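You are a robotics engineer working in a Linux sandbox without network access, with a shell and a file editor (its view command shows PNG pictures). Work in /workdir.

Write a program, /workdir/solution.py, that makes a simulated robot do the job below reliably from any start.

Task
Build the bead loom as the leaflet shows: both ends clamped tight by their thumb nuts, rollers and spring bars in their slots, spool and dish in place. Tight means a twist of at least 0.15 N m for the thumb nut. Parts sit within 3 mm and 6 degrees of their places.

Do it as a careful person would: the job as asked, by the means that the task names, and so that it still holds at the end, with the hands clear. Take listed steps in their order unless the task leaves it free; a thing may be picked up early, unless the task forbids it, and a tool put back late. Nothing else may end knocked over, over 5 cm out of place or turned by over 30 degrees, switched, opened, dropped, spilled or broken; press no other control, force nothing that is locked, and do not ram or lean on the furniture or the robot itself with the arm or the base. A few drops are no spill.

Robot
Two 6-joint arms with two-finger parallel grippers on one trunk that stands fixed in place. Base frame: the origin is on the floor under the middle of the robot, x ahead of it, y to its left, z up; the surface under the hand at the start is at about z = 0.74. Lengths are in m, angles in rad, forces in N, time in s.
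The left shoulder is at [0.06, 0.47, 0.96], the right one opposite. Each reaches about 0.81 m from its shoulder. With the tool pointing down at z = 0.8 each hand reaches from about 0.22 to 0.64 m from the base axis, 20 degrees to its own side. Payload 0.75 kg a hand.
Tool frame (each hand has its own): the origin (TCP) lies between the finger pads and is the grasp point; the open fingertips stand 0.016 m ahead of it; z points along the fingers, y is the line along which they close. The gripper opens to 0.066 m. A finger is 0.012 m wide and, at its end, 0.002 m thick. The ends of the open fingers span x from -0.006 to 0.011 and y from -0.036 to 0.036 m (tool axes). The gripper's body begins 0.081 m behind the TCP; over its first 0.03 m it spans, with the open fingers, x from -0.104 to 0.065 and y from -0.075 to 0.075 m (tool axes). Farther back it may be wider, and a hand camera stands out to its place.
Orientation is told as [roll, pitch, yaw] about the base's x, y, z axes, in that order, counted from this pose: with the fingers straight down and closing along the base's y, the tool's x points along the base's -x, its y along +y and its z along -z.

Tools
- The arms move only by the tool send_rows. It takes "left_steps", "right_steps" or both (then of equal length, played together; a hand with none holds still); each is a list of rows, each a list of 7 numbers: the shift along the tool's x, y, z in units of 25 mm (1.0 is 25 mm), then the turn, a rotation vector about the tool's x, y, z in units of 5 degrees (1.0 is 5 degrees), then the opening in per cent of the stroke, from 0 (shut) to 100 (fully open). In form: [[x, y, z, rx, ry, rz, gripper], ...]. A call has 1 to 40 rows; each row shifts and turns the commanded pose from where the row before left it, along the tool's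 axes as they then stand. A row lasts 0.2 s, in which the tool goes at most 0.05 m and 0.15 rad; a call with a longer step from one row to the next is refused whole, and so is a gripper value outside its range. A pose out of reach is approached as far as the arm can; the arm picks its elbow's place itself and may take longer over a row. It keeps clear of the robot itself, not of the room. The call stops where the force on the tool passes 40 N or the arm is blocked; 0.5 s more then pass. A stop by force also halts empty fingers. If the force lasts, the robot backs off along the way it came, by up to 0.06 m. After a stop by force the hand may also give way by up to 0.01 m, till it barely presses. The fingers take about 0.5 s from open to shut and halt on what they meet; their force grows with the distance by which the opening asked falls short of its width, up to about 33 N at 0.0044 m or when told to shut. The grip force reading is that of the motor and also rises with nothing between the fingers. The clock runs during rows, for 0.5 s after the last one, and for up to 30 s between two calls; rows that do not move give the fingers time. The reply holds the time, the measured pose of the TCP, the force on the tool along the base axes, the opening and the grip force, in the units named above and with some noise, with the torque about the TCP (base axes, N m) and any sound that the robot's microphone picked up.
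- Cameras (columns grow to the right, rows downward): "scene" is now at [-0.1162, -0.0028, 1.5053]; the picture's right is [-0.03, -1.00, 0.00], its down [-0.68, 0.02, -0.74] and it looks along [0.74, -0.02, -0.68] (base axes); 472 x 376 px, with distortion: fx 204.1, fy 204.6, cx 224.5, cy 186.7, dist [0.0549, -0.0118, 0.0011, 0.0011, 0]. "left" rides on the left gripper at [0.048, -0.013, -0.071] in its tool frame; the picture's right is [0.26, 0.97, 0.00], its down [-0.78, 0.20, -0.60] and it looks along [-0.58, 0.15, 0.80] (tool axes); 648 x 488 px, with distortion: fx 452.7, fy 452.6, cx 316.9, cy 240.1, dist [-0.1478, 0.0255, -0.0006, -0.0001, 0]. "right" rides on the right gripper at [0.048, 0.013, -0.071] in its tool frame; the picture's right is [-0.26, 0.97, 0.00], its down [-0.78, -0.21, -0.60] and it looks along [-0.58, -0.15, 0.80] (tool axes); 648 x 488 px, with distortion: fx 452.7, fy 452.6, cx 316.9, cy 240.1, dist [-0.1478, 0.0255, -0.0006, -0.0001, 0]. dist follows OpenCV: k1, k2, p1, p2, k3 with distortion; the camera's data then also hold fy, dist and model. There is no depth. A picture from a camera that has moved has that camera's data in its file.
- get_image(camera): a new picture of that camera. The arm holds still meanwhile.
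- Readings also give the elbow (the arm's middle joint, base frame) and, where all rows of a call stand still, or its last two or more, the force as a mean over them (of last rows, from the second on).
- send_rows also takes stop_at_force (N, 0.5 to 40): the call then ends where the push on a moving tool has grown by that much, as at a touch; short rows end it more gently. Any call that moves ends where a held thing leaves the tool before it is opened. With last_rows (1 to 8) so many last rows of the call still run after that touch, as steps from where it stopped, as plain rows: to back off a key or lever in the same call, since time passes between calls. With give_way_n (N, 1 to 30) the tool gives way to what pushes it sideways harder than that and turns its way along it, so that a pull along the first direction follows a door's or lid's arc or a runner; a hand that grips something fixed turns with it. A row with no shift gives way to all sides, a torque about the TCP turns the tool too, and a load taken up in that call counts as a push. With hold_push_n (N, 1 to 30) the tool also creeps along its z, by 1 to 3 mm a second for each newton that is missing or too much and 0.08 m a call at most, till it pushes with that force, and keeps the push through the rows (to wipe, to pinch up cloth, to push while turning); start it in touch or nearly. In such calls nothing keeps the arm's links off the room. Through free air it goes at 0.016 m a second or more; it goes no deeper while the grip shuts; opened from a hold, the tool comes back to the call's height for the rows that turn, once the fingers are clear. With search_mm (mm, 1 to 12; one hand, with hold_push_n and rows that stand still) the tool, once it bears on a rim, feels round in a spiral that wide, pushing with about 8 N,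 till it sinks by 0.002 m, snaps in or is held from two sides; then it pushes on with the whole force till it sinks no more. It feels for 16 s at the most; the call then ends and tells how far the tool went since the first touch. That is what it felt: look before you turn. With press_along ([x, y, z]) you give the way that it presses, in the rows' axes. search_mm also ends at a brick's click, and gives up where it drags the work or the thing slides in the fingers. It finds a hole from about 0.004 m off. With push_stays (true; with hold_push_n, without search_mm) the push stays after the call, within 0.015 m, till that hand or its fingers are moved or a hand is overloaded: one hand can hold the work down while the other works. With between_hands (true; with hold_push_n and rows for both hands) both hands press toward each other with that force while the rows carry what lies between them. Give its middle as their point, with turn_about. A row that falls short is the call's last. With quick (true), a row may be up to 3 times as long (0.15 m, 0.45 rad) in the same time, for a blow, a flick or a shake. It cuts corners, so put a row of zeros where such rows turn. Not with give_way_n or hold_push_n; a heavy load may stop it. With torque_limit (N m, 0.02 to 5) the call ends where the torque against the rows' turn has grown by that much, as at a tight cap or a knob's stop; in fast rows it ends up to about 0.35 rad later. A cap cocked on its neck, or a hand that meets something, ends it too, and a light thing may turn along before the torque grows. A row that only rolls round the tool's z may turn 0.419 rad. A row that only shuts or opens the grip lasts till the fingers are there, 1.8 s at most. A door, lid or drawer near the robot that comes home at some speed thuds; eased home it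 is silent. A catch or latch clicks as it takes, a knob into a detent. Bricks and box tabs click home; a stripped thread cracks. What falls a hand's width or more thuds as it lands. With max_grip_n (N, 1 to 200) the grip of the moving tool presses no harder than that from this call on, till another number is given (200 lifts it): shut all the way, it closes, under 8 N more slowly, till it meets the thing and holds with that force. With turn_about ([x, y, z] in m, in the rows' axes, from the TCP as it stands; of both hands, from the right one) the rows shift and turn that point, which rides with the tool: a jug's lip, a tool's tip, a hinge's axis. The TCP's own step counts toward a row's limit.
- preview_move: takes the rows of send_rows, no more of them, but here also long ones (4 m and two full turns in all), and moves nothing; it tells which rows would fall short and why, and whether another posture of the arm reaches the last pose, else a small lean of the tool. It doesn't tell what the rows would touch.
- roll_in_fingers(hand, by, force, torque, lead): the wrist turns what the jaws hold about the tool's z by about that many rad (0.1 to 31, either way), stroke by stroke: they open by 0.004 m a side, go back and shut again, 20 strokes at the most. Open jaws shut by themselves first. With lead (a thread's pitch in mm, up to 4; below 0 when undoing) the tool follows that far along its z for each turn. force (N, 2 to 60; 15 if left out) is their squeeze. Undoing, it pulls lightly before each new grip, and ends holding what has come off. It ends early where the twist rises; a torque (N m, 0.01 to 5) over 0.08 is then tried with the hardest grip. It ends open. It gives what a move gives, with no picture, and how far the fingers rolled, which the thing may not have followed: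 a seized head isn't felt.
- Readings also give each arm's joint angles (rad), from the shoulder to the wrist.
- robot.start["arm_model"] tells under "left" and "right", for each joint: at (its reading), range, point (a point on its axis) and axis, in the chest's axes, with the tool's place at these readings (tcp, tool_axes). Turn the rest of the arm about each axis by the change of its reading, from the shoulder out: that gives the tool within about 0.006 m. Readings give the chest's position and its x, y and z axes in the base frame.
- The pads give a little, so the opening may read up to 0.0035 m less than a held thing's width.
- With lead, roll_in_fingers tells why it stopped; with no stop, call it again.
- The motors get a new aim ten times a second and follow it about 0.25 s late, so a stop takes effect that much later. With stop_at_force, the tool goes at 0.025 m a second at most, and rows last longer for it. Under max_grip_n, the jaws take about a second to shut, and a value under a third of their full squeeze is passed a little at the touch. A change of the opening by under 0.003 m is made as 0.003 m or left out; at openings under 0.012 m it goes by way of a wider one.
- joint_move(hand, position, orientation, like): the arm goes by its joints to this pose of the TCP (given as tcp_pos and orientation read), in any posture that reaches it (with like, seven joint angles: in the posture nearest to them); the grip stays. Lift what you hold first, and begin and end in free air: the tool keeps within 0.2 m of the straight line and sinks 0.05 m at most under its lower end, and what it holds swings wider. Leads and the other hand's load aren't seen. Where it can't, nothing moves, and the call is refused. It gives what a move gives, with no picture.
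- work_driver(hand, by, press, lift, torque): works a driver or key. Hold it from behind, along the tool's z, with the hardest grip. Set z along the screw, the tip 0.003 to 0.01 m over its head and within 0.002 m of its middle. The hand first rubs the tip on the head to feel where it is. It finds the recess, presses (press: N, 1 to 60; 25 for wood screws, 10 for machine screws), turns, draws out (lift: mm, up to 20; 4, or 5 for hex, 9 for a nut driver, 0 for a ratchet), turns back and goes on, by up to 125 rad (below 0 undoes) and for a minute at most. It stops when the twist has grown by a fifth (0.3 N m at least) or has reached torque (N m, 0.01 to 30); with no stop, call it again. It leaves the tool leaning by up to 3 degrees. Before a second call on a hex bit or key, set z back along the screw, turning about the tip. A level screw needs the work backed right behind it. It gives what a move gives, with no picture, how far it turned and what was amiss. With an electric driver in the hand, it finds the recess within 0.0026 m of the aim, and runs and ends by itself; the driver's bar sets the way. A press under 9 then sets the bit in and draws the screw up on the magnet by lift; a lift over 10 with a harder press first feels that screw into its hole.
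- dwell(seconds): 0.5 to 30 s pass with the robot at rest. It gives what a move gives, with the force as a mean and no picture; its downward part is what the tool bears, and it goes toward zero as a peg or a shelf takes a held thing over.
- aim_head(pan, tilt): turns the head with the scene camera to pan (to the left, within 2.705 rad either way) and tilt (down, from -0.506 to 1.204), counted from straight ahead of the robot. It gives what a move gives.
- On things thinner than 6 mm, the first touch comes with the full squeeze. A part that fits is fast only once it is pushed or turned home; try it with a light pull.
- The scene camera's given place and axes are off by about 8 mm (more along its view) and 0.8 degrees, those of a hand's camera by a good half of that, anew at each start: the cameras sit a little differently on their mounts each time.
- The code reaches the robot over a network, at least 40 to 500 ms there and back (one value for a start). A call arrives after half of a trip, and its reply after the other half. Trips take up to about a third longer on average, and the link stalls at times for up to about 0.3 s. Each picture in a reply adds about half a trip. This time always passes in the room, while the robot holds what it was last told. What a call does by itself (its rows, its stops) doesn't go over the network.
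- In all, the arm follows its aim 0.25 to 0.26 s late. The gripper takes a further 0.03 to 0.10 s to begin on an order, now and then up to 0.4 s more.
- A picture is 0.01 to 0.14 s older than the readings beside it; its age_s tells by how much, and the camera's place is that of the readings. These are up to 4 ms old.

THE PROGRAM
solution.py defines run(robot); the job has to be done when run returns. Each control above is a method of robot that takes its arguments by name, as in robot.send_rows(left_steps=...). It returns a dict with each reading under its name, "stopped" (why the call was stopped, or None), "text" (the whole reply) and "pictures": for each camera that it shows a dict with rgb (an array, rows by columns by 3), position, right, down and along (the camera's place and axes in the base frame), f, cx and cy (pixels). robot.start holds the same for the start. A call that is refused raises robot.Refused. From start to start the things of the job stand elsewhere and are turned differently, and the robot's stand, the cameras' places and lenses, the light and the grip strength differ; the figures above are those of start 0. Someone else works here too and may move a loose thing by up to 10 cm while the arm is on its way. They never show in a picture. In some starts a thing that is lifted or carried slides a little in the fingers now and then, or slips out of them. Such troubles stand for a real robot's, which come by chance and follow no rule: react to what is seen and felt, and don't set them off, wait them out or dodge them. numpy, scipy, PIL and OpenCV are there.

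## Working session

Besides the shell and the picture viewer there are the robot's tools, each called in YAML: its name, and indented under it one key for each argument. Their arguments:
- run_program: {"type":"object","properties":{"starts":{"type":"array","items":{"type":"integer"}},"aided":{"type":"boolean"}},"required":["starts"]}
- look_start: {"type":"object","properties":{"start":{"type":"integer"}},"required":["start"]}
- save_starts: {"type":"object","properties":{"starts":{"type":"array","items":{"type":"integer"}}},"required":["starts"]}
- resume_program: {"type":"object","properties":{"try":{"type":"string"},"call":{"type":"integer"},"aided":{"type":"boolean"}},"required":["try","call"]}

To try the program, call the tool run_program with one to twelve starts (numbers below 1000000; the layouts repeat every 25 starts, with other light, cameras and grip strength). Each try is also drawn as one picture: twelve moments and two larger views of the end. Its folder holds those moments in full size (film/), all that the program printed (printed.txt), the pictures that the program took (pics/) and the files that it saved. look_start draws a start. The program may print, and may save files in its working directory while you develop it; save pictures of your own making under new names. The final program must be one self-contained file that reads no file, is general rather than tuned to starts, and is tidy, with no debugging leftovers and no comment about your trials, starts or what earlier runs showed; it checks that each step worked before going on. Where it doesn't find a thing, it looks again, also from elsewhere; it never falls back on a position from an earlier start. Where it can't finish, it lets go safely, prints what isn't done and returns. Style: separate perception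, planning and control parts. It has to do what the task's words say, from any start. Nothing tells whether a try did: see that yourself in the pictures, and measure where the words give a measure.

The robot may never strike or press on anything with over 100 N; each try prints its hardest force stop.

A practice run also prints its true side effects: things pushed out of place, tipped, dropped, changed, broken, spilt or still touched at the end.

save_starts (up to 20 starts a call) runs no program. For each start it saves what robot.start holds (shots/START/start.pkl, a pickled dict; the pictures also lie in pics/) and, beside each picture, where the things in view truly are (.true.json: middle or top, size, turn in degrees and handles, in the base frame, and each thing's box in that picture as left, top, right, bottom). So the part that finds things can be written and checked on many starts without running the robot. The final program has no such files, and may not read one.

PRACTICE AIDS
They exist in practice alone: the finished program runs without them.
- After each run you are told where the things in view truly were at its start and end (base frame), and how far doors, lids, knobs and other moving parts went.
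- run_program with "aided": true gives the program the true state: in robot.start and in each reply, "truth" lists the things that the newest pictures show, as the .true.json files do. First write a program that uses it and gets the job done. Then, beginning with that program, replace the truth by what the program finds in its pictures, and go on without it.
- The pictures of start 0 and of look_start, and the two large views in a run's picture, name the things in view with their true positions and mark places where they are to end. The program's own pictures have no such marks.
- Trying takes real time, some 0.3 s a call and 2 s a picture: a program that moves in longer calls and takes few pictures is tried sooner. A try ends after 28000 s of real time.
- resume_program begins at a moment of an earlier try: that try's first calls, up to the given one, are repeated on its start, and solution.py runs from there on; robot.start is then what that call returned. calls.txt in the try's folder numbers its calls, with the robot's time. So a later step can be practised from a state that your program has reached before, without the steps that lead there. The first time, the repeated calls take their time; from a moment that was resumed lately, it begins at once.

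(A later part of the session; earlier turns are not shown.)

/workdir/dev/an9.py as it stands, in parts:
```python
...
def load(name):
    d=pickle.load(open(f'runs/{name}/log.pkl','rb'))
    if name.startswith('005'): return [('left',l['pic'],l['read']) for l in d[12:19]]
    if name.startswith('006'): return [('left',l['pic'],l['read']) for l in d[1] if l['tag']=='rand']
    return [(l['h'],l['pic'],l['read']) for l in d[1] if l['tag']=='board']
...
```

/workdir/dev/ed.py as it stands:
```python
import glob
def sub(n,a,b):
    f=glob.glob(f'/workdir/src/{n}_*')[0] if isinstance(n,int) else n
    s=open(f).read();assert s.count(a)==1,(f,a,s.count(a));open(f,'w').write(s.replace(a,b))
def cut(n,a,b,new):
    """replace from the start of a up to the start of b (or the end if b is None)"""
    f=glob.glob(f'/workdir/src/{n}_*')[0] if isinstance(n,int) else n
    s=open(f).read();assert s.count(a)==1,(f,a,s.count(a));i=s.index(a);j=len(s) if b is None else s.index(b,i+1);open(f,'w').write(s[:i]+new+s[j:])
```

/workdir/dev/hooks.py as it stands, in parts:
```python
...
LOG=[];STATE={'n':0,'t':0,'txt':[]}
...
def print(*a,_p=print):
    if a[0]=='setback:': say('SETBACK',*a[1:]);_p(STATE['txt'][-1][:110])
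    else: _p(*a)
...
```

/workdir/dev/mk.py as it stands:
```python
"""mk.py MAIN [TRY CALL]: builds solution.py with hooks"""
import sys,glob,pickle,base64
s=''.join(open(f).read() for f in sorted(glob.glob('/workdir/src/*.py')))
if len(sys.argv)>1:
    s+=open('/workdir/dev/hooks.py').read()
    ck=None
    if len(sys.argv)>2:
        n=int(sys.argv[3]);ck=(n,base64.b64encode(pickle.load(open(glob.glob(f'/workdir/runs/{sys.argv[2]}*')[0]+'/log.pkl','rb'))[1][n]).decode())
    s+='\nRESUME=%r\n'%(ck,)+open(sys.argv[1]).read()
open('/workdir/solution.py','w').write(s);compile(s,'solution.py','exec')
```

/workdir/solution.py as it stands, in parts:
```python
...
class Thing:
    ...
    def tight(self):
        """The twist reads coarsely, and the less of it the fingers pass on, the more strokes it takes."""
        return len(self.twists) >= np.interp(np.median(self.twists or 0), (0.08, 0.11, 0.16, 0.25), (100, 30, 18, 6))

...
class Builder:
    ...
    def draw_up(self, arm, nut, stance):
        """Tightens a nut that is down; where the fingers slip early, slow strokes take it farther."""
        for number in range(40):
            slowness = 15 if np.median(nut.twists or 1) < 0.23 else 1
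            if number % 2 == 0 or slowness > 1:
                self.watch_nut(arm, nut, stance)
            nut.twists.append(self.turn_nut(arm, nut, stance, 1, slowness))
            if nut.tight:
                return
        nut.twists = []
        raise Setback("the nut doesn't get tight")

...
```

run_program:
  starts: [117,114,109,127]
  aided: true

```text
start 117: the program ran to its end; ended at 1549 s after 726 calls; force stops 0; side effects: none; picture: runs/040_start117/film.png
truly, at the start (base frame, m): bead loom board middle [0.48, 0.07, 0.763], turned -2.0 degrees; bead loom end middle [0.32, 0.225, 0.771], turned 39.0 degrees; warp roller middle [0.551, 0.305, 0.756], turned -65.0 degrees; spring bar middle [0.566, 0.271, 0.755], turned -65.0 degrees; bead loom end middle [0.458, -0.12, 0.771], turned 176.0 degrees; warp roller middle [0.582, 0.236, 0.756], turned -65.0 degrees; spring bar middle [0.598, 0.202, 0.755], turned -65.0 degrees; bead dish middle [0.626, -0.334, 0.751], turned -149.0 degrees; warp spool middle [0.502, -0.211, 0.757], turned 1.0 degrees; thumb nut middle [0.566, -0.169, 0.747], turned -97.0 degrees; thumb nut middle [0.452, -0.252, 0.747], turned 134.0 degrees; roller rest middle [0.575, 0.253, 0.752], turned -65.0 degrees
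truly, at the end (base frame, m): bead loom board middle [0.36, 0.112, 0.763], turned -76.0 degrees; bead loom end middle [0.335, 0.211, 0.791], turned 104.0 degrees; bead loom end middle [0.384, 0.012, 0.791], turned -76.0 degrees; warp roller middle [0.582, 0.236, 0.756], turned -65.0 degrees; spring bar middle [0.598, 0.202, 0.755], turned -65.0 degrees; bead dish middle [0.626, -0.334, 0.751], turned -149.0 degrees; warp spool middle [0.502, -0.211, 0.757], turned 1.0 degrees; thumb nut middle [0.375, 0.05, 0.777], turned -125.0 degrees; thumb nut middle [0.344, 0.174, 0.777], turned -92.0 degrees; roller rest middle [0.575, 0.253, 0.752], turned -65.0 degrees
435 927s SETBACK the nut doesn't get tight

start 114: the program ran to its end; ended at 1153 s after 505 calls; force stops 0; side effects: none; picture: runs/040_start114/film.png
truly, at the start (base frame, m): bead loom board middle [0.433, -0.026, 0.763], turned 16.0 degrees; bead loom end middle [0.329, 0.218, 0.771], turned 167.0 degrees; warp roller middle [0.538, 0.282, 0.756], turned -69.0 degrees; spring bar middle [0.551, 0.247, 0.755], turned -69.0 degrees; bead loom end middle [0.336, -0.225, 0.771], turned -114.0 degrees; warp roller middle [0.565, 0.211, 0.756], turned -69.0 degrees; spring bar middle [0.578, 0.176, 0.755], turned -69.0 degrees; bead dish middle [0.601, -0.3, 0.751], turned 117.0 degrees; warp spool middle [0.656, -0.19, 0.757], turned 106.0 degrees; thumb nut middle [0.554, -0.179, 0.747], turned -95.0 degrees; thumb nut middle [0.434, -0.316, 0.747], turned -160.0 degrees; roller rest middle [0.558, 0.229, 0.752], turned -69.0 degrees
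truly, at the end (base frame, m): bead loom board middle [0.402, 0.032, 0.763], turned 23.0 degrees; bead loom end middle [0.496, 0.071, 0.791], turned 23.0 degrees; warp roller middle [0.538, 0.282, 0.756], turned -69.0 degrees; spring bar middle [0.551, 0.247, 0.755], turned -69.0 degrees; bead loom end middle [0.308, -0.008, 0.791], turned -157.0 degrees; warp roller middle [0.565, 0.211, 0.756], turned -69.0 degrees; spring bar middle [0.578, 0.176, 0.755], turned -69.0 degrees; bead dish middle [0.601, -0.3, 0.751], turned 117.0 degrees; warp spool middle [0.656, -0.19, 0.757], turned 106.0 degrees; thumb nut middle [0.461, 0.057, 0.777], turned -100.0 degrees; thumb nut middle [0.343, 0.007, 0.777], turned 170.0 degrees; roller rest middle [0.558, 0.229, 0.752], turned -69.0 degrees

start 109: the program ran to its end; ended at 1367 s after 691 calls; force stops 0; side effects: none; picture: runs/040_start109/film.png
truly, at the start (base frame, m): bead loom board middle [0.418, 0.055, 0.763], turned 156.0 degrees; bead loom end middle [0.383, 0.25, 0.771], turned 160.0 degrees; warp roller middle [0.616, 0.383, 0.756], turned -92.0 degrees; spring bar middle [0.615, 0.345, 0.755], turned -92.0 degrees; bead loom end middle [0.393, -0.168, 0.771], turned 72.0 degrees; warp roller middle [0.614, 0.307, 0.756], turned -92.0 degrees; spring bar middle [0.612, 0.269, 0.755], turned -92.0 degrees; bead dish middle [0.605, -0.172, 0.751], turned -154.0 degrees; warp spool middle [0.564, -0.336, 0.757], turned -101.0 degrees; thumb nut middle [0.484, -0.103, 0.747], turned -101.0 degrees; thumb nut middle [0.506, -0.312, 0.747], turned 149.0 degrees
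truly, at the end (base frame, m): bead loom board middle [0.426, 0.077, 0.763], turned -143.0 degrees; bead loom end middle [0.345, 0.016, 0.791], turned -144.0 degrees; warp roller middle [0.616, 0.383, 0.756], turned -92.0 degrees; spring bar middle [0.615, 0.345, 0.755], turned -92.0 degrees; bead loom end middle [0.508, 0.138, 0.791], turned 37.0 degrees; warp roller middle [0.614, 0.307, 0.756], turned -92.0 degrees; spring bar middle [0.612, 0.269, 0.755], turned -92.0 degrees; bead dish middle [0.605, -0.172, 0.751], turned -154.0 degrees; warp spool middle [0.564, -0.336, 0.757], turned -101.0 degrees; thumb nut middle [0.478, 0.115, 0.777], turned 151.0 degrees; thumb nut middle [0.375, 0.038, 0.777], turned 121.0 degrees; roller rest middle [0.614, 0.325, 0.752], turned -92.0 degrees; bead loom leaflet middle [0.786, 0.014, 0.873], turned -96.0 degrees
113 199s SETBACK the end twists in the fingers
559 1102s SETBACK the left arm was stopped: stopped in row 37 (left hand): the held thing left the tool; the c
608 1186s SETBACK the left arm was stopped: stopped in row 37 (left hand): the held thing left the tool; the c

start 127: the program ran to its end; ended at 886 s after 469 calls; force stops 0; side effects: none; picture: runs/040_start127/film.png
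truly, at the start (base frame, m): bead loom board middle [0.452, 0.047, 0.763], turned -22.0 degrees; bead loom end middle [0.375, 0.254, 0.771], turned -34.0 degrees; warp roller middle [0.603, 0.355, 0.756], turned -93.0 degrees; spring bar middle [0.601, 0.317, 0.755], turned -93.0 degrees; bead loom end middle [0.419, -0.149, 0.771], turned 3.0 degrees; warp roller middle [0.599, 0.279, 0.756], turned -93.0 degrees; spring bar middle [0.597, 0.241, 0.755], turned -93.0 degrees; bead dish middle [0.652, -0.363, 0.751], turned -71.0 degrees; warp spool middle [0.631, -0.155, 0.757], turned -97.0 degrees; thumb nut middle [0.551, -0.117, 0.747], turned -84.0 degrees; thumb nut middle [0.584, -0.278, 0.747], turned -128.0 degrees; roller rest middle [0.6, 0.297, 0.752], turned -93.0 degrees
truly, at the end (base frame, m): bead loom board middle [0.405, 0.058, 0.763], turned 34.0 degrees; bead loom end middle [0.32, 0.001, 0.791], turned -146.0 degrees; warp roller middle [0.603, 0.355, 0.756], turned -93.0 degrees; spring bar middle [0.601, 0.317, 0.755], turned -93.0 degrees; bead loom end middle [0.489, 0.115, 0.791], turned 34.0 degrees; warp roller middle [0.599, 0.279, 0.756], turned -93.0 degrees; spring bar middle [0.597, 0.241, 0.755], turned -93.0 degrees; bead dish middle [0.652, -0.363, 0.751], turned -71.0 degrees; warp spool middle [0.631, -0.155, 0.757], turned -97.0 degrees; thumb nut middle [0.458, 0.094, 0.777], turned -79.0 degrees; thumb nut middle [0.352, 0.022, 0.777], turned -144.0 degrees; roller rest middle [0.6, 0.297, 0.752], turned -93.0 degrees
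```

```bash
cd /workdir; cp final_039.py solution.py; for d in runs/040_*; do echo "== $d"; grep "NUT grip" $d/log.txt | sed 's/(z-\?0)//g' | cut -c1-1100; done
```

```text
== runs/040_start109
406 766s NUT grip 22.9 begin 309(z6): -0.01/187(z8) 0.02/66(z6) 0.02/293(z7) 0.00/159(z5) 0.06/26(z6) 0.05/254(z7) -0.03/119(z4) 0.00/346(z5) -0.02/214(z5) 0.02/79(z3) -0.01/302(z3) 0.02/172(z2) 0.00/37(z2) 0.03/266(z3) 0.06/134(z2) 0.07/358(z1) 0.19/278 0.10/277 0.09/277 0.09/277 0.06/277 0.10/276 0.10/275 0.15/275 f0.13/275 s0.16/274 s0.13/272 s0.20/271 s0.19/271 s0.14/270 s0.19/269 s0.16/269 s0.22/268 s0.22/268 s0.20/267 s0.18/266 s0.18/265(z1) s0.15/265 s0.20/265 s0.17/264(z2)
559 1102s NUT grip 23.0 begin 340(z6): 0.04/205(z6) 0.06/72(z8) 0.02/297(z7) 0.05/162(z6) 0.06/39(z5) 0.06/263(z5) 0.08/133(z5) 0.01/358(z5) 0.05/223(z4) 0.05/88(z4) 0.07/312(z3) 0.00/174(z3) 0.04/47(z3) 0.01/268(z3) 0.06/133(z2) 0.02/7(z1) 0.12/310 0.12/309(z1) 0.13/309 0.18/308 0.11/308 0.20/307 0.18/306 0.14/306 f0.19/306 s0.24/305 s0.20/304 s0.21/303 s0.18/302
608 1186s NUT grip 23.7 begin 301: s0.19/301(z1) s0.14/301(z1)
691 1366s NUT grip 22.8 begin 300: s0.19/299 s0.02/300 s0.13/298 s0.09/298 s0.12/298 s0.15/297 s0.12/297(z1) s0.15/296 s0.14/296 s0.12/295 s0.16/295 s0.12/295 s0.14/294 s0.14/294(z3) s0.17/294(z1)
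== runs/040_start114
321 700s NUT grip 22.2 begin 191(z6): 0.12/58(z6) 0.07/286(z5) 0.12/150(z5) 0.09/14(z5) 0.07/244(z4) 0.08/112(z4) 0.02/338(z3) 0.08/204(z3) 0.06/68(z3) 0.04/293(z2) 0.04/158(z2) 0.07/24(z2) 0.05/252(z1) 0.07/122(z1) 0.07/351 0.06/227 0.18/159 0.12/159 0.10/158 0.17/158 0.22/157 f0.21/157 s0.17/157 s0.14/156 s0.17/155 s0.12/154 s0.11/153 s0.17/152 s0.14/152 s0.14/152 s0.14/152 s0.14/151 s0.11/151 s0.09/150 s0.17/150 s0.14/149 s0.18/149 s0.07/149 s0.10/149 s0.14/148 s0.13/148 s0.09/147 s0.13/148 s0.15/147
505 1153s NUT grip 22.0 begin 264(z6): 0.05/131(z7) 0.02/358(z5) 0.03/241(z6) 0.01/106(z7) 0.03/333(z4) 0.02/206(z5) 0.05/76(z4) 0.05/312(z5) 0.09/193(z3) 0.04/58(z3) 0.04/283(z4) 0.00/146(z3) 0.00/22(z2) 0.04/249(z2) 0.05/118(z2) 0.04/348(z1) 0.17/253(z1) 0.11/249 0.12/250(z3) 0.12/250(z1) f0.10/249 s0.11/248 s0.19/247 s0.16/247 s0.20/246 s0.15/244(z1) s0.15/243(z1) s0.15/243 s0.14/242 s0.18/242 s0.12/241(z1) s0.09/240 s0.15/240(z1) s0.13/239 s0.12/240 s0.14/240 s0.14/239 s0.12/239 s0.16/238 s0.14/238 s0.14/237 s0.13/237 s0.13/237
== runs/040_start117
435 927s NUT grip 21.3 begin 344(z6): 0.05/205(z6) 0.06/68(z5) 0.08/291(z5) 0.11/155(z4) 0.08/20(z4) 0.07/243(z4) 0.03/107(z3) 0.09/332(z3) 0.02/195(z3) -0.01/58(z2) 0.02/283(z2) 0.06/148(z1) 0.07/9(z1) 0.09/234(z1) 0.07/98 0.24/334 0.16/330 0.09/328 0.12/328 0.13/327 0.18/327 0.16/325 0.17/325 0.18/325 f0.16/325 s0.08/324 s0.08/324 s0.17/322 s0.13/323 s0.06/321 s0.17/321 s0.07/321 s0.22/321 s0.10/320 s0.04/320 s0.18/319 s0.05/319 s0.08/319 s0.10/318 s0.06/317 s0.17/317 s0.09/317 s0.16/317 s0.09/316 s0.16/316 s0.05/316 s0.09/316 s0.06/316 s0.08/316 s0.14/316 s0.11/315 s0.14/314 s0.15/315 s0.07/315 s0.07/314 s0.12/314 s0.07/314 s0.09/314 s0.13/314 s0.38/314 s0.11/314 s0.08/313 s0.15/313 s0.11/313
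572 1203s NUT grip 20.8 begin 314: 0.21/313 f0.22/313 s0.12/313 s0.15/313 s0.13/312 s0.15/312 s0.15/312 s0.13/312 s0.17/312 s0.07/312 s0.13/312 s0.06/312 s0.20/312 s0.11/311 s0.21/311 s0.20/312 s0.12/311 s0.15/311 s0.21/311 s0.14/311 s0.19/311 s0.19/311
726 1549s NUT grip 21.0 begin 143(z6): 0.02/6(z6) 0.05/231(z6) 0.04/97(z5) 0.09/321(z5) 0.02/186(z4) 0.07/50(z4) 0.01/274(z4) 0.10/139(z3) 0.06/1(z3) 0.14/224(z3) 0.13/88(z2) 0.11/311(z2) -0.02/171(z1) 0.01/37(z1) 0.07/261(z1) 0.08/122 0.13/356 0.21/353 f0.25/352 f0.23/352 f0.22/352 f0.07/352 s0.22/350 s0.21/349 s0.14/348 s0.20/348 s0.13/346 s0.10/345 s0.26/345 s0.22/344
== runs/040_start127
320 575s NUT grip 27.5 begin 222(z6): 0.00/91(z6) 0.00/316(z5) 0.11/182(z5) 0.07/47(z6) 0.02/272(z6) -0.04/136(z4) -0.04/359(z5) -0.04/227(z4) 0.03/103(z5) 0.05/330(z3) 0.05/197(z3) -0.05/62(z2) -0.02/309(z2) 0.00/174(z3) -0.04/38(z3) -0.05/260 0.26/187 f0.22/187 s0.23/185(z1) s0.23/184 f0.24/183 f0.27/182 f0.25/183 f0.20/183 f0.21/182 f0.25/182
469 885s NUT grip 27.1 begin 277(z6): 0.05/140(z7) 0.06/5(z6) 0.04/226(z5) 0.01/89(z5) 0.06/314(z5) 0.06/179(z5) 0.06/42(z4) 0.03/269(z4) 0.01/139(z3) 0.06/10(z3) 0.04/240(z3) 0.01/103(z3) 0.02/331(z1) -0.02/195(z1) 0.02/59(z1) 0.00/287(z1) 0.24/256 f0.29/256 f0.26/255 f0.20/255 f0.23/254 f0.22/254 f0.17/253 s0.21/252(z1) s0.18/251 s0.20/250(z2) s0.11/249(z1) s0.19/248(z2) s0.26/247(z1)
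```

```bash
cd /workdir; cat > /tmp/st.py <<'EOF'
import glob,re,collections
C=collections.Counter()
for f in sorted(glob.glob('/workdir/runs/03[3458]_*/log.txt')+glob.glob('/workdir/runs/040_*/log.txt')):
    last=None;F=0
    for l in open(f):
        w=l.split()
        if len(w)<3: continue
        if w[2]=='ratchet':
            F=float(w[9]) if float(w[8][1:])>20 else F
            last=('spin' if w[3]!='(1,' else 'slow' if w[4]=='15,' else 'fast','strong' if F>25.5 else 'weak');C[last+('n',)]+=1
        elif w[2]=='SETBACK' and last:
            C[last+('setback',)]+=1;print(f[14:26],last,l.strip()[:120]);last=None
        elif w[2] in('CHECKPOINT',): last=None
for k in sorted(C): print(k,C[k])
EOF
python /tmp/st.py; grep -il "crack" runs/*/log.txt | head
```

```text
033_start66/ ('fast', 'weak') 385 1027s SETBACK the left arm was stopped: stopped in row 9 (left hand): the held thing left the tool; the commanded po
033_start68/ ('spin', 'strong') 350 789s SETBACK the fingers slid off the nut
034_start105 ('spin', 'strong') 352 919s SETBACK the fingers slid off the nut
034_start105 ('spin', 'strong') 369 955s SETBACK the fingers slid off the nut
035_start104 ('slow', 'weak') 249 537s SETBACK the fingers slid off the nut
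035_start107 ('slow', 'strong') 231 484s SETBACK the left arm was stopped: stopped in row 24 (left hand): the held thing left the tool; the commanded po
035_start107 ('slow', 'strong') 376 828s SETBACK the left arm was stopped: stopped in row 36 (left hand): the held thing left the tool; the commanded po
035_start109 ('slow', 'weak') 526 1235s SETBACK the left arm was stopped: stopped in row 35 (left hand): the held thing left the tool; the commanded p
035_start109 ('slow', 'weak') 548 1286s SETBACK the left arm was stopped: stopped in row 36 (left hand): the held thing left the tool; the commanded p
035_start109 ('slow', 'weak') 590 1361s SETBACK the left arm was stopped: stopped in row 37 (left hand): the held thing left the tool; the commanded p
035_start112 ('slow', 'strong') 337 737s SETBACK the nut isn't seen between the fingers
038_start112 ('fast', 'strong') 379 854s SETBACK the left arm was stopped: stopped in row 36 (left hand): the held thing left the tool; the commanded po
038_start123 ('spin', 'weak') 362 724s SETBACK the left arm was stopped: stopped in row 25 (left hand): the held thing left the tool; the commanded po
038_start123 ('spin', 'weak') 440 862s SETBACK the left arm was stopped: stopped in row 28 (left hand): the held thing left the tool; the commanded po
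040_start109 ('slow', 'weak') 559 1102s SETBACK the left arm was stopped: stopped in row 37 (left hand): the held thing left the tool; the commanded p
040_start109 ('slow', 'weak') 608 1186s SETBACK the left arm was stopped: stopped in row 37 (left hand): the held thing left the tool; the commanded p
040_start117 ('slow', 'weak') 435 927s SETBACK the nut doesn't get tight
('fast', 'strong', 'n') 186
('fast', 'strong', 'setback') 1
('fast', 'weak', 'n') 126
('fast', 'weak', 'setback') 1
('slow', 'strong', 'n') 324
('slow', 'strong', 'setback') 3
('slow', 'weak', 'n') 604
('slow', 'weak', 'setback') 7
('spin', 'strong', 'n') 851
('spin', 'strong', 'setback') 3
('spin', 'weak', 'n') 980
('spin', 'weak', 'setback') 2
```

```bash
cd /workdir; cat > /tmp/st2.py <<'EOF'
import glob,pickle,numpy as np,re
rows=[]
for d in sorted(glob.glob('/workdir/runs/03[3458]_*')):
    try: LOG=pickle.load(open(d+'/log.pkl','rb'))[0]
    except Exception: continue
    yaw={e['no']:np.degrees(np.arctan2(e['frame'][1,0],e['frame'][0,0])) for e in LOG if e['tag']=='fit' and e['kind'].startswith('loom') and e['merit']>0.5}
    seg=[]
    def flush():
        if len(seg)>=5:
            ns=[n for n in sorted(yaw) if seg[0][0]-4<=n<=seg[-1][0]+8]
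            if len(ns)>2:
                y=np.unwrap([yaw[n] for n in ns],period=360)
                rows.append((np.median([s[2] for s in seg]),np.median([s[3] for s in seg]),sum(s[1] for s in seg),len(seg),np.median(y[-2:])-np.median(y[:2]),d[14:]))
        seg.clear()
    for l in open(d+'/log.txt'):
        w=l.split()
        if len(w)<3: continue
        if w[2]=='ratchet' and w[3]=='(1,': seg.append((int(w[0]),w[4]=='15,',float(w[9]),float(w[7])))
        elif w[2] in('CHECKPOINT','SETBACK'): flush()
    flush()
for r in sorted(rows)[-34:]: print('F %.1f tw %.2f slow %d of %d yaw %+.1f %s'%r)
print(np.percentile([abs(r[4]) for r in rows],[50,90,100]))
EOF
python /tmp/st2.py
```

```text
F 25.7 tw 0.25 slow 8 of 9 yaw -0.1 035_start128
F 25.7 tw 0.21 slow 6 of 6 yaw -0.9 035_start107
F 25.7 tw 0.21 slow 7 of 12 yaw -0.3 034_start103
F 25.7 tw 0.26 slow 1 of 6 yaw -0.2 034_start122
F 25.8 tw 0.24 slow 7 of 8 yaw -1.4 034_start120
F 25.8 tw 0.19 slow 9 of 15 yaw -5.0 033_start57
F 25.8 tw 0.22 slow 10 of 11 yaw -3.0 034_start103
F 25.9 tw 0.17 slow 8 of 10 yaw -2.5 035_start107
F 26.0 tw 0.16 slow 17 of 18 yaw -4.5 035_start115
F 26.1 tw 0.21 slow 4 of 12 yaw -0.4 035_start115
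F 26.8 tw 0.21 slow 8 of 12 yaw -6.0 033_start61
F 26.8 tw 0.25 slow 0 of 8 yaw -0.1 038_start129
F 26.8 tw 0.26 slow 1 of 6 yaw -0.4 033_start68
F 26.8 tw 0.29 slow 0 of 6 yaw +0.1 038_start127
F 26.9 tw 0.23 slow 0 of 8 yaw +0.2 038_start112
F 26.9 tw 0.22 slow 9 of 11 yaw -2.7 038_start127
F 26.9 tw 0.29 slow 1 of 6 yaw -0.5 038_start129
F 26.9 tw 0.30 slow 0 of 6 yaw +0.0 033_start67
F 27.0 tw 0.19 slow 14 of 14 yaw -6.9 035_start112
F 27.0 tw 0.21 slow 11 of 13 yaw -9.4 033_start61
F 27.0 tw 0.27 slow 0 of 6 yaw +0.2 033_start67
F 27.1 tw 0.18 slow 15 of 16 yaw -3.5 038_start112
F 27.1 tw 0.20 slow 10 of 13 yaw -1.6 033_start68
F 27.1 tw 0.22 slow 7 of 10 yaw -1.5 035_start112
F 28.9 tw 0.21 slow 11 of 12 yaw -1.4 034_start121
F 29.1 tw 0.26 slow 0 of 6 yaw -0.1 034_start121
F 29.9 tw 0.24 slow 0 of 8 yaw +1.0 034_start119
F 30.0 tw 0.22 slow 5 of 11 yaw -0.1 035_start113
F 30.0 tw 0.24 slow 4 of 8 yaw -0.4 035_start113
F 30.3 tw 0.28 slow 3 of 6 yaw -0.2 034_start119
F 30.8 tw 0.23 slow 8 of 9 yaw -3.9 035_start111
F 31.0 tw 0.32 slow 0 of 6 yaw -0.3 035_start111
F 31.0 tw 0.32 slow 0 of 6 yaw +0.3 033_start65
F 31.1 tw 0.36 slow 0 of 6 yaw -0.1 033_start65
[ 0.95296485  4.8711548  12.12274262]
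```

```bash
cd /workdir/dev; cat > /tmp/e.py <<'EOF'
from ed import *
sub(2,"(0.08, 0.11, 0.16, 0.25), (100, 30, 18, 6))","(0.08, 0.11, 0.16, 0.25), (100, 36, 24, 10))")
sub(6,"slowness = 15 if np.median(nut.twists or 1) < 0.23 else 1","slowness = 15 if np.median(nut.twists or 1) < 0.25 else 1")
EOF
PYTHONPATH=. python /tmp/e.py; cd ..; python dev/mk.py; diff solution.py final_039.py
```

```text
452c452
<         return len(self.twists) >= np.interp(np.median(self.twists or 0), (0.08, 0.11, 0.16, 0.25), (100, 36, 24, 10))
---
>         return len(self.twists) >= np.interp(np.median(self.twists or 0), (0.08, 0.11, 0.16, 0.25), (100, 30, 18, 6))
1997c1997
<             slowness = 15 if np.median(nut.twists or 1) < 0.25 else 1
---
>             slowness = 15 if np.median(nut.twists or 1) < 0.23 else 1
```

run_program:
  starts: [212,213,214,215,216,217,218,219,220,221,222,223]

```text
start 212: the program ran to its end; ended at 1187 s after 605 calls; force stops 0; side effects: none; picture: runs/041_start212/film.png
truly, at the start (base frame, m): bead loom board middle [0.518, 0.057, 0.763], turned -10.0 degrees; bead loom end middle [0.369, 0.263, 0.771], turned 29.0 degrees; warp roller middle [0.587, 0.358, 0.756], turned -115.0 degrees; spring bar middle [0.57, 0.324, 0.755], turned -115.0 degrees; bead loom end middle [0.431, -0.241, 0.771], turned -99.0 degrees; warp roller middle [0.554, 0.289, 0.756], turned -115.0 degrees; spring bar middle [0.538, 0.255, 0.755], turned -115.0 degrees; bead dish middle [0.562, -0.182, 0.751], turned -4.0 degrees; warp spool middle [0.609, -0.246, 0.757], turned -71.0 degrees; thumb nut middle [0.642, -0.115, 0.747], turned 11.0 degrees; thumb nut middle [0.544, -0.324, 0.747], turned 83.0 degrees; roller rest middle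 [0.562, 0.306, 0.752], turned -115.0 degrees
truly, at the end (base frame, m): bead loom board middle [0.412, 0.057, 0.763], turned 38.0 degrees; bead loom end middle [0.331, -0.005, 0.791], turned -143.0 degrees; warp roller middle [0.526, 0.145, 0.79], turned -142.0 degrees; spring bar middle [0.502, 0.125, 0.816], turned -142.0 degrees; bead loom end middle [0.493, 0.119, 0.791], turned 38.0 degrees; warp roller middle [0.298, -0.031, 0.79], turned -143.0 degrees; spring bar middle [0.324, -0.012, 0.816], turned -143.0 degrees; bead dish middle [0.428, 0.037, 0.764], turned 33.0 degrees; warp spool middle [0.39, 0.086, 0.777], turned -43.0 degrees; thumb nut middle [0.463, 0.096, 0.777], turned 6.0 degrees; thumb nut middle [0.361, 0.018, 0.777], turned 78.0 degrees; roller rest middle [0.56, 0.312, 0.752], turned -116.0 degrees

start 213: the program ran to its end; ended at 1317 s after 626 calls; force stops 0; side effects: none; picture: runs/041_start213/film.png
truly, at the start (base frame, m): bead loom board middle [0.355, 0.073, 0.763], turned -51.0 degrees; bead loom end middle [0.512, 0.32, 0.771], turned 89.0 degrees; warp roller middle [0.615, 0.309, 0.756], turned -92.0 degrees; spring bar middle [0.614, 0.271, 0.755], turned -92.0 degrees; bead loom end middle [0.336, -0.295, 0.771], turned -59.0 degrees; warp roller middle [0.612, 0.233, 0.756], turned -92.0 degrees; spring bar middle [0.61, 0.195, 0.755], turned -92.0 degrees; bead dish middle [0.696, -0.276, 0.751], turned -152.0 degrees; warp spool middle [0.544, -0.145, 0.757], turned -119.0 degrees; thumb nut middle [0.566, -0.224, 0.747], turned -94.0 degrees; thumb nut middle [0.46, -0.355, 0.747], turned -19.0 degrees; roller rest middle [0.613, 0.251, 0.752], turned -92.0 degrees
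truly, at the end (base frame, m): bead loom board middle [0.362, 0.122, 0.763], turned -84.0 degrees; bead loom end middle [0.352, 0.223, 0.791], turned 95.0 degrees; warp roller middle [0.349, 0.265, 0.79], turned -85.0 degrees; spring bar middle [0.352, 0.233, 0.816], turned -85.0 degrees; bead loom end middle [0.372, 0.02, 0.791], turned -84.0 degrees; warp roller middle [0.377, -0.022, 0.79], turned -84.0 degrees; spring bar middle [0.373, 0.01, 0.816], turned -84.0 degrees; bead dish middle [0.337, 0.12, 0.764], turned -106.0 degrees; warp spool middle [0.398, 0.126, 0.777], turned -133.0 degrees; thumb nut middle [0.369, 0.058, 0.777], turned -64.0 degrees; thumb nut middle [0.356, 0.186, 0.777], turned 120.0 degrees; roller rest middle [0.612, 0.252, 0.752], turned -91.0 degrees

start 214: the program ran to its end; ended at 1204 s after 681 calls; force stops 0; side effects: none; picture: runs/041_start214/film.png
truly, at the start (base frame, m): bead loom board middle [0.433, -0.026, 0.763], turned 16.0 degrees; bead loom end middle [0.329, 0.218, 0.771], turned 167.0 degrees; warp roller middle [0.538, 0.282, 0.756], turned -69.0 degrees; spring bar middle [0.551, 0.247, 0.755], turned -69.0 degrees; bead loom end middle [0.336, -0.225, 0.771], turned -114.0 degrees; warp roller middle [0.565, 0.211, 0.756], turned -69.0 degrees; spring bar middle [0.578, 0.176, 0.755], turned -69.0 degrees; bead dish middle [0.601, -0.3, 0.751], turned 117.0 degrees; warp spool middle [0.656, -0.19, 0.757], turned 106.0 degrees; thumb nut middle [0.554, -0.179, 0.747], turned -95.0 degrees; thumb nut middle [0.434, -0.316, 0.747], turned -160.0 degrees; roller rest middle [0.558, 0.229, 0.752], turned -69.0 degrees
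truly, at the end (base frame, m): bead loom board middle [0.388, 0.058, 0.763], turned 44.0 degrees; bead loom end middle [0.462, 0.128, 0.791], turned 44.0 degrees; warp roller middle [0.284, -0.041, 0.79], turned -136.0 degrees; spring bar middle [0.469, 0.135, 0.816], turned -136.0 degrees; bead loom end middle [0.315, -0.013, 0.791], turned -136.0 degrees; warp roller middle [0.492, 0.157, 0.79], turned -136.0 degrees; spring bar middle [0.308, -0.02, 0.816], turned -136.0 degrees; bead dish middle [0.406, 0.04, 0.764], turned 176.0 degrees; warp spool middle [0.363, 0.084, 0.777], turned 161.0 degrees; thumb nut middle [0.434, 0.102, 0.777], turned -140.0 degrees; thumb nut middle [0.342, 0.014, 0.777], turned -166.0 degrees; roller rest middle [0.553, 0.233, 0.752], turned -68.0 degrees
setback: the end twists in the fingers
setback: the board isn't where it was
setback: the left arm was stopped: stopped in row 33 (left hand): the held thing left the tool; the commanded pose is now the measured one
setback: the end twists in the fingers

start 215: the program ran to its end; ended at 1056 s after 485 calls; force stops 0; side effects: none; picture: runs/041_start215/film.png
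truly, at the start (base frame, m): bead loom board middle [0.35, 0.072, 0.763], turned -105.0 degrees; bead loom end middle [0.522, 0.362, 0.771], turned 27.0 degrees; warp roller middle [0.616, 0.264, 0.756], turned -103.0 degrees; spring bar middle [0.608, 0.227, 0.755], turned -103.0 degrees; bead loom end middle [0.466, -0.277, 0.771], turned -81.0 degrees; warp roller middle [0.599, 0.19, 0.756], turned -103.0 degrees; spring bar middle [0.591, 0.153, 0.755], turned -103.0 degrees; bead dish middle [0.699, -0.227, 0.751], turned -143.0 degrees; warp spool middle [0.537, -0.162, 0.757], turned 25.0 degrees; thumb nut middle [0.482, -0.128, 0.747], turned -81.0 degrees; thumb nut middle [0.561, -0.319, 0.747], turned 39.0 degrees; roller rest middle [0.603, 0.208, 0.752], turned -103.0 degrees
truly, at the end (base frame, m): bead loom board middle [0.341, 0.06, 0.763], turned -116.0 degrees; bead loom end middle [0.386, 0.152, 0.791], turned 64.0 degrees; warp roller middle [0.404, 0.189, 0.79], turned -116.0 degrees; spring bar middle [0.391, 0.161, 0.816], turned -116.0 degrees; bead loom end middle [0.296, -0.031, 0.791], turned -116.0 degrees; warp roller middle [0.278, -0.07, 0.79], turned -116.0 degrees; spring bar middle [0.292, -0.041, 0.816], turned -116.0 degrees; bead dish middle [0.318, 0.072, 0.764], turned -128.0 degrees; warp spool middle [0.374, 0.045, 0.777], turned 49.0 degrees; thumb nut middle [0.313, 0.003, 0.777], turned -97.0 degrees; thumb nut middle [0.369, 0.118, 0.777], turned 77.0 degrees; roller rest middle [0.604, 0.21, 0.752], turned -102.0 degrees

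start 216: the program ran to its end; ended at 1080 s after 555 calls; force stops 0; side effects: none; picture: runs/041_start216/film.png
truly, at the start (base frame, m): bead loom board middle [0.412, 0.02, 0.763], turned 26.0 degrees; bead loom end middle [0.35, 0.323, 0.771], turned -131.0 degrees; warp roller middle [0.543, 0.359, 0.756], turned -86.0 degrees; spring bar middle [0.546, 0.321, 0.755], turned -86.0 degrees; bead loom end middle [0.328, -0.332, 0.771], turned 42.0 degrees; warp roller middle [0.548, 0.283, 0.756], turned -86.0 degrees; spring bar middle [0.551, 0.246, 0.755], turned -86.0 degrees; bead dish middle [0.666, -0.268, 0.751], turned 90.0 degrees; warp spool middle [0.649, -0.107, 0.757], turned -45.0 degrees; thumb nut middle [0.448, -0.185, 0.747], turned -84.0 degrees; thumb nut middle [0.607, -0.26, 0.747], turned 132.0 degrees
truly, at the end (base frame, m): bead loom board middle [0.396, 0.056, 0.763], turned 29.0 degrees; bead loom end middle [0.306, 0.007, 0.791], turned -151.0 degrees; warp roller middle [0.27, -0.015, 0.79], turned -151.0 degrees; spring bar middle [0.298, 0.002, 0.816], turned -150.0 degrees; bead loom end middle [0.485, 0.106, 0.791], turned 29.0 degrees; warp roller middle [0.522, 0.125, 0.79], turned -151.0 degrees; spring bar middle [0.493, 0.111, 0.816], turned -151.0 degrees; bead dish middle [0.408, 0.033, 0.764], turned 129.0 degrees; warp spool middle [0.378, 0.087, 0.777], turned 3.0 degrees; thumb nut middle [0.34, 0.025, 0.777], turned -118.0 degrees; thumb nut middle [0.452, 0.087, 0.777], turned 116.0 degrees; roller rest middle [0.54, 0.306, 0.752], turned -87.0 degrees

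start 217: the program ran to its end; ended at 899 s after 319 calls; force stops 0; side effects: none; picture: runs/041_start217/film.png
truly, at the start (base frame, m): bead loom board middle [0.48, 0.07, 0.763], turned -2.0 degrees; bead loom end middle [0.32, 0.225, 0.771], turned 39.0 degrees; warp roller middle [0.551, 0.305, 0.756], turned -65.0 degrees; spring bar middle [0.566, 0.271, 0.755], turned -65.0 degrees; bead loom end middle [0.458, -0.12, 0.771], turned 176.0 degrees; warp roller middle [0.582, 0.236, 0.756], turned -65.0 degrees; spring bar middle [0.598, 0.202, 0.755], turned -65.0 degrees; bead dish middle [0.626, -0.334, 0.751], turned -149.0 degrees; warp spool middle [0.502, -0.211, 0.757], turned 1.0 degrees; thumb nut middle [0.566, -0.169, 0.747], turned -97.0 degrees; thumb nut middle [0.452, -0.252, 0.747], turned 134.0 degrees; roller rest middle [0.575, 0.253, 0.752], turned -65.0 degrees; bead loom leaflet middle [0.775, 0.101, 0.873], turned -88.0 degrees
truly, at the end (base frame, m): bead loom board middle [0.48, 0.07, 0.763], turned -2.0 degrees; bead loom end middle [0.351, 0.18, 0.795], turned -107.0 degrees; warp roller middle [0.551, 0.305, 0.756], turned -65.0 degrees; spring bar middle [0.566, 0.271, 0.755], turned -65.0 degrees; bead loom end middle [0.458, -0.12, 0.771], turned 176.0 degrees; warp roller middle [0.582, 0.236, 0.756], turned -65.0 degrees; spring bar middle [0.598, 0.202, 0.755], turned -65.0 degrees; bead dish middle [0.626, -0.334, 0.751], turned -149.0 degrees; warp spool middle [0.502, -0.211, 0.757], turned 1.0 degrees; thumb nut middle [0.566, -0.169, 0.747], turned -97.0 degrees; thumb nut middle [0.452, -0.252, 0.747], turned 134.0 degrees; roller rest middle [0.575, 0.253, 0.752], turned -65.0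 degrees
setback: the left arm was stopped: stopped in row 15 (left hand): the held thing left the tool; the commanded pose is now the measured one
setback: a end can't be found
setback: a end can't be found
setback: the left arm was stopped: stopped in row 11 (left hand): the arm was blocked (upper arm on something outside); the commanded pose is now the measured one
setback: the left arm was stopped: stopped in row 12 (left hand): the arm was blocked (upper arm on something outside); the commanded pose is now the measured one
setback: the left arm was stopped: stopped in row 8 (left hand): the arm was blocked (upper arm on something outside); the commanded pose is now the measured one
setback: the left arm was stopped: stopped in row 7 (left hand): the arm was blocked (upper arm on something outside); the commanded pose is now the measured one
setback: the left arm was stopped: stopped in row 9 (left hand): the arm was blocked (upper arm on something outside); the commanded pose is now the measured one
setback: the left arm was stopped: stopped in row 20 (left hand): the arm was blocked (upper arm on something outside); the commanded pose is now the measured one
setback: the left arm was stopped: stopped in row 12 (left hand): the arm was blocked (upper arm on something outside); the commanded pose is now the measured one
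setback: the left arm was stopped: stopped in row 10 (left hand): the arm was blocked (upper arm on something outside); the commanded pose is now the measured one
not done: end, nut, roller, bar, spool, dish

start 218: the program ran to its end; ended at 1527 s after 627 calls; force stops 0; side effects: none; picture: runs/041_start218/film.png
truly, at the start (base frame, m): bead loom board middle [0.412, 0.126, 0.763], turned -172.0 degrees; bead loom end middle [0.257, 0.354, 0.771], turned 46.0 degrees; warp roller middle [0.616, 0.412, 0.756], turned -118.0 degrees; spring bar middle [0.598, 0.378, 0.755], turned -118.0 degrees; bead loom end middle [0.355, -0.123, 0.771], turned 76.0 degrees; warp roller middle [0.58, 0.345, 0.756], turned -118.0 degrees; spring bar middle [0.561, 0.311, 0.755], turned -118.0 degrees; bead dish middle [0.715, -0.249, 0.751], turned 120.0 degrees; warp spool middle [0.64, -0.083, 0.757], turned 68.0 degrees; thumb nut middle [0.509, -0.099, 0.747], turned -177.0 degrees; thumb nut middle [0.656, -0.144, 0.747], turned -144.0 degrees
truly, at the end (base frame, m): bead loom board middle [0.417, 0.088, 0.763], turned -147.0 degrees; bead loom end middle [0.332, 0.031, 0.791], turned -146.0 degrees; warp roller middle [0.297, 0.007, 0.79], turned -146.0 degrees; spring bar middle [0.511, 0.149, 0.816], turned -147.0 degrees; bead loom end middle [0.502, 0.144, 0.791], turned 33.0 degrees; warp roller middle [0.537, 0.166, 0.79], turned -147.0 degrees; spring bar middle [0.324, 0.025, 0.816], turned -146.0 degrees; bead dish middle [0.402, 0.109, 0.764], turned -167.0 degrees; warp spool middle [0.437, 0.058, 0.777], turned 111.0 degrees; thumb nut middle [0.363, 0.052, 0.777], turned 153.0 degrees; thumb nut middle [0.47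, 0.123, 0.777], turned -146.0 degrees; roller rest middle [0.586, 0.362, 0.752], turned -118.0 degrees

start 219: the program ran to its end; ended at 1276 s after 614 calls; force stops 0; side effects: none; picture: runs/041_start219/film.png
truly, at the start (base frame, m): bead loom board middle [0.378, 0.013, 0.763], turned 150.0 degrees; bead loom end middle [0.448, 0.284, 0.771], turned -131.0 degrees; warp roller middle [0.57, 0.305, 0.756], turned -91.0 degrees; spring bar middle [0.57, 0.267, 0.755], turned -91.0 degrees; bead loom end middle [0.387, -0.189, 0.771], turned 24.0 degrees; warp roller middle [0.57, 0.229, 0.756], turned -91.0 degrees; spring bar middle [0.569, 0.191, 0.755], turned -91.0 degrees; bead dish middle [0.718, -0.244, 0.751], turned -100.0 degrees; warp spool middle [0.605, -0.042, 0.757], turned -128.0 degrees; thumb nut middle [0.585, -0.097, 0.747], turned 4.0 degrees; thumb nut middle [0.604, -0.253, 0.747], turned 79.0 degrees; roller rest middle [0.57, 0.247, 0.752], turned -91.0 degrees
truly, at the end (base frame, m): bead loom board middle [0.352, 0.115, 0.763], turned 94.0 degrees; bead loom end middle [0.345, 0.217, 0.791], turned 94.0 degrees; warp roller middle [0.343, 0.259, 0.79], turned -86.0 degrees; spring bar middle [0.345, 0.226, 0.816], turned -86.0 degrees; bead loom end middle [0.36, 0.013, 0.791], turned -86.0 degrees; warp roller middle [0.362, -0.029, 0.79], turned -86.0 degrees; spring bar middle [0.36, 0.003, 0.816], turned -86.0 degrees; bead dish middle [0.378, 0.117, 0.764], turned -89.0 degrees; warp spool middle [0.316, 0.113, 0.777], turned -124.0 degrees; thumb nut middle [0.348, 0.179, 0.777], turned -21.0 degrees; thumb nut middle [0.357, 0.051, 0.777], turned 90.0 degrees; roller rest middle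 [0.566, 0.25, 0.752], turned -90.0 degrees
setback: the right arm was stopped: stopped in row 4 (right hand): the held thing left the tool; the commanded pose is now the measured one
setback: no room to grip the spool

start 220: the program ran to its end; ended at 1540 s after 647 calls; force stops 0; side effects: none; picture: runs/041_start220/film.png
truly, at the start (base frame, m): bead loom board middle [0.466, 0.044, 0.763], turned 24.0 degrees; bead loom end middle [0.446, 0.386, 0.771], turned -112.0 degrees; warp roller middle [0.583, 0.389, 0.756], turned -90.0 degrees; spring bar middle [0.584, 0.351, 0.755], turned -90.0 degrees; bead loom end middle [0.345, -0.261, 0.771], turned 102.0 degrees; warp roller middle [0.584, 0.313, 0.756], turned -90.0 degrees; spring bar middle [0.584, 0.275, 0.755], turned -90.0 degrees; bead dish middle [0.707, -0.211, 0.751], turned -12.0 degrees; warp spool middle [0.577, -0.235, 0.757], turned -86.0 degrees; thumb nut middle [0.518, -0.216, 0.747], turned -81.0 degrees; thumb nut middle [0.445, -0.149, 0.747], turned 58.0 degrees
truly, at the end (base frame, m): bead loom board middle [0.433, 0.062, 0.763], turned 39.0 degrees; bead loom end middle [0.353, -0.001, 0.791], turned -141.0 degrees; warp roller middle [0.546, 0.151, 0.79], turned -142.0 degrees; spring bar middle [0.521, 0.132, 0.816], turned -142.0 degrees; bead loom end middle [0.512, 0.126, 0.791], turned 38.0 degrees; warp roller middle [0.321, -0.028, 0.79], turned -141.0 degrees; spring bar middle [0.346, -0.008, 0.816], turned -141.0 degrees; bead dish middle [0.449, 0.042, 0.764], turned 80.0 degrees; warp spool middle [0.41, 0.091, 0.777], turned -17.0 degrees; thumb nut middle [0.483, 0.102, 0.777], turned 12.0 degrees; thumb nut middle [0.383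, 0.023, 0.777], turned 34.0 degrees; roller rest middle [0.579, 0.334, 0.752], turned -89.0 degrees

start 221: the program ran to its end; ended at 1656 s after 887 calls; force stops 0; side effects: none; picture: runs/041_start221/film.png
truly, at the start (base frame, m): bead loom board middle [0.462, 0.04, 0.763], turned 173.0 degrees; bead loom end middle [0.42, 0.304, 0.771], turned 126.0 degrees; warp roller middle [0.618, 0.321, 0.756], turned -90.0 degrees; spring bar middle [0.617, 0.283, 0.755], turned -90.0 degrees; bead loom end middle [0.431, -0.187, 0.771], turned 41.0 degrees; warp roller middle [0.617, 0.245, 0.756], turned -90.0 degrees; spring bar middle [0.617, 0.207, 0.755], turned -90.0 degrees; bead dish middle [0.577, -0.094, 0.751], turned -104.0 degrees; warp spool middle [0.645, -0.132, 0.757], turned -134.0 degrees; thumb nut middle [0.588, -0.193, 0.747], turned -45.0 degrees; thumb nut middle [0.522, -0.322, 0.747], turned -172.0 degrees; roller rest middle [0.617, 0.263, 0.752], turned -90.0 degrees
truly, at the end (base frame, m): bead loom board middle [0.403, 0.048, 0.763], turned -144.0 degrees; bead loom end middle [0.321, -0.013, 0.791], turned -144.0 degrees; warp roller middle [0.287, -0.038, 0.79], turned -144.0 degrees; spring bar middle [0.313, -0.019, 0.816], turned -144.0 degrees; bead loom end middle [0.485, 0.109, 0.791], turned 37.0 degrees; warp roller middle [0.518, 0.134, 0.79], turned -143.0 degrees; spring bar middle [0.493, 0.114, 0.816], turned -143.0 degrees; bead dish middle [0.388, 0.069, 0.764], turned -73.0 degrees; warp spool middle [0.424, 0.019, 0.777], turned -99.0 degrees; thumb nut middle [0.454, 0.086, 0.777], turned -97.0 degrees; thumb nut middle [0.351, 0.01, 0.777], turned -161.0 degrees; roller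 rest middle [0.616, 0.266, 0.752], turned -89.0 degrees
setback: the dish doesn't go in
setback: the dish doesn't go in
setback: the dish doesn't go in

start 222: the program ran to its end; ended at 1660 s after 792 calls; force stops 0; side effects: none; picture: runs/041_start222/film.png
truly, at the start (base frame, m): bead loom board middle [0.448, 0.053, 0.763], turned 10.0 degrees; bead loom end middle [0.401, 0.258, 0.771], turned 172.0 degrees; warp roller middle [0.615, 0.368, 0.756], turned -88.0 degrees; spring bar middle [0.617, 0.33, 0.755], turned -88.0 degrees; bead loom end middle [0.416, -0.224, 0.771], turned 49.0 degrees; warp roller middle [0.618, 0.292, 0.756], turned -88.0 degrees; spring bar middle [0.619, 0.254, 0.755], turned -88.0 degrees; bead dish middle [0.654, -0.373, 0.751], turned -47.0 degrees; warp spool middle [0.579, -0.069, 0.757], turned -18.0 degrees; thumb nut middle [0.575, -0.301, 0.747], turned 11.0 degrees; thumb nut middle [0.585, -0.224, 0.747], turned -140.0 degrees; loom peg middle [0.469, -0.788, 0.776], turned -90.0 degrees; loom peg middle [0.469, -0.832, 0.776], turned -90.0 degrees; loom peg middle [0.513, -0.788, 0.776], turned -90.0 degrees; loom peg middle [0.513, -0.832, 0.776], turned -90.0 degrees; loom peg middle [0.557, -0.788, 0.776], turned -90.0 degrees
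truly, at the end (base frame, m): bead loom board middle [0.416, 0.064, 0.763], turned 28.0 degrees; bead loom end middle [0.326, 0.016, 0.791], turned -151.0 degrees; warp roller middle [0.289, -0.005, 0.79], turned -151.0 degrees; spring bar middle [0.318, 0.01, 0.816], turned -151.0 degrees; bead loom end middle [0.506, 0.112, 0.791], turned 28.0 degrees; warp roller middle [0.543, 0.132, 0.79], turned -152.0 degrees; spring bar middle [0.515, 0.117, 0.816], turned -152.0 degrees; bead dish middle [0.429, 0.041, 0.764], turned 3.0 degrees; warp spool middle [0.399, 0.096, 0.777], turned 11.0 degrees; thumb nut middle [0.472, 0.094, 0.777], turned -62.0 degrees; thumb nut middle [0.36, 0.034, 0.777], turned 168.0 degrees; roller rest middle [0.616, 0.312, 0.752], turned -88.0 degrees
setback: the end isn't where it was
setback: the left arm was stopped: stopped in row 25 (left hand): the held thing left the tool; the commanded pose is now the measured one

start 223: the program ran to its end; ended at 1316 s after 690 calls; force stops 0; side effects: none; picture: runs/041_start223/film.png
truly, at the start (base frame, m): bead loom board middle [0.395, 0.071, 0.763], turned -179.0 degrees; bead loom end middle [0.444, 0.28, 0.771], turned -70.0 degrees; warp roller middle [0.634, 0.425, 0.756], turned -98.0 degrees; spring bar middle [0.629, 0.388, 0.755], turned -98.0 degrees; bead loom end middle [0.372, -0.181, 0.771], turned -89.0 degrees; warp roller middle [0.624, 0.35, 0.756], turned -98.0 degrees; spring bar middle [0.619, 0.312, 0.755], turned -98.0 degrees; bead dish middle [0.671, -0.266, 0.751], turned -104.0 degrees; warp spool middle [0.572, -0.187, 0.757], turned 23.0 degrees; thumb nut middle [0.594, -0.073, 0.747], turned 101.0 degrees; thumb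 nut middle [0.672, -0.196, 0.747], turned -66.0 degrees
truly, at the end (base frame, m): bead loom board middle [0.411, 0.078, 0.763], turned -152.0 degrees; bead loom end middle [0.321, 0.03, 0.791], turned -151.0 degrees; warp roller middle [0.285, 0.009, 0.79], turned -151.0 degrees; spring bar middle [0.51, 0.13, 0.816], turned -152.0 degrees; bead loom end middle [0.501, 0.126, 0.791], turned 28.0 degrees; warp roller middle [0.539, 0.145, 0.79], turned -152.0 degrees; spring bar middle [0.313, 0.024, 0.816], turned -151.0 degrees; bead dish middle [0.399, 0.101, 0.764], turned -48.0 degrees; warp spool middle [0.428, 0.046, 0.777], turned 52.0 degrees; thumb nut middle [0.468, 0.108, 0.777], turned 117.0 degrees; thumb nut middle [0.355, 0.047, 0.777], turned -105.0 degrees; roller rest middle [0.625, 0.371, 0.752], turned -97.0 degrees; loom peg middle [0.469, -0.738, 0.776], turned -90.0 degrees
setback: the nut isn't where it was
```

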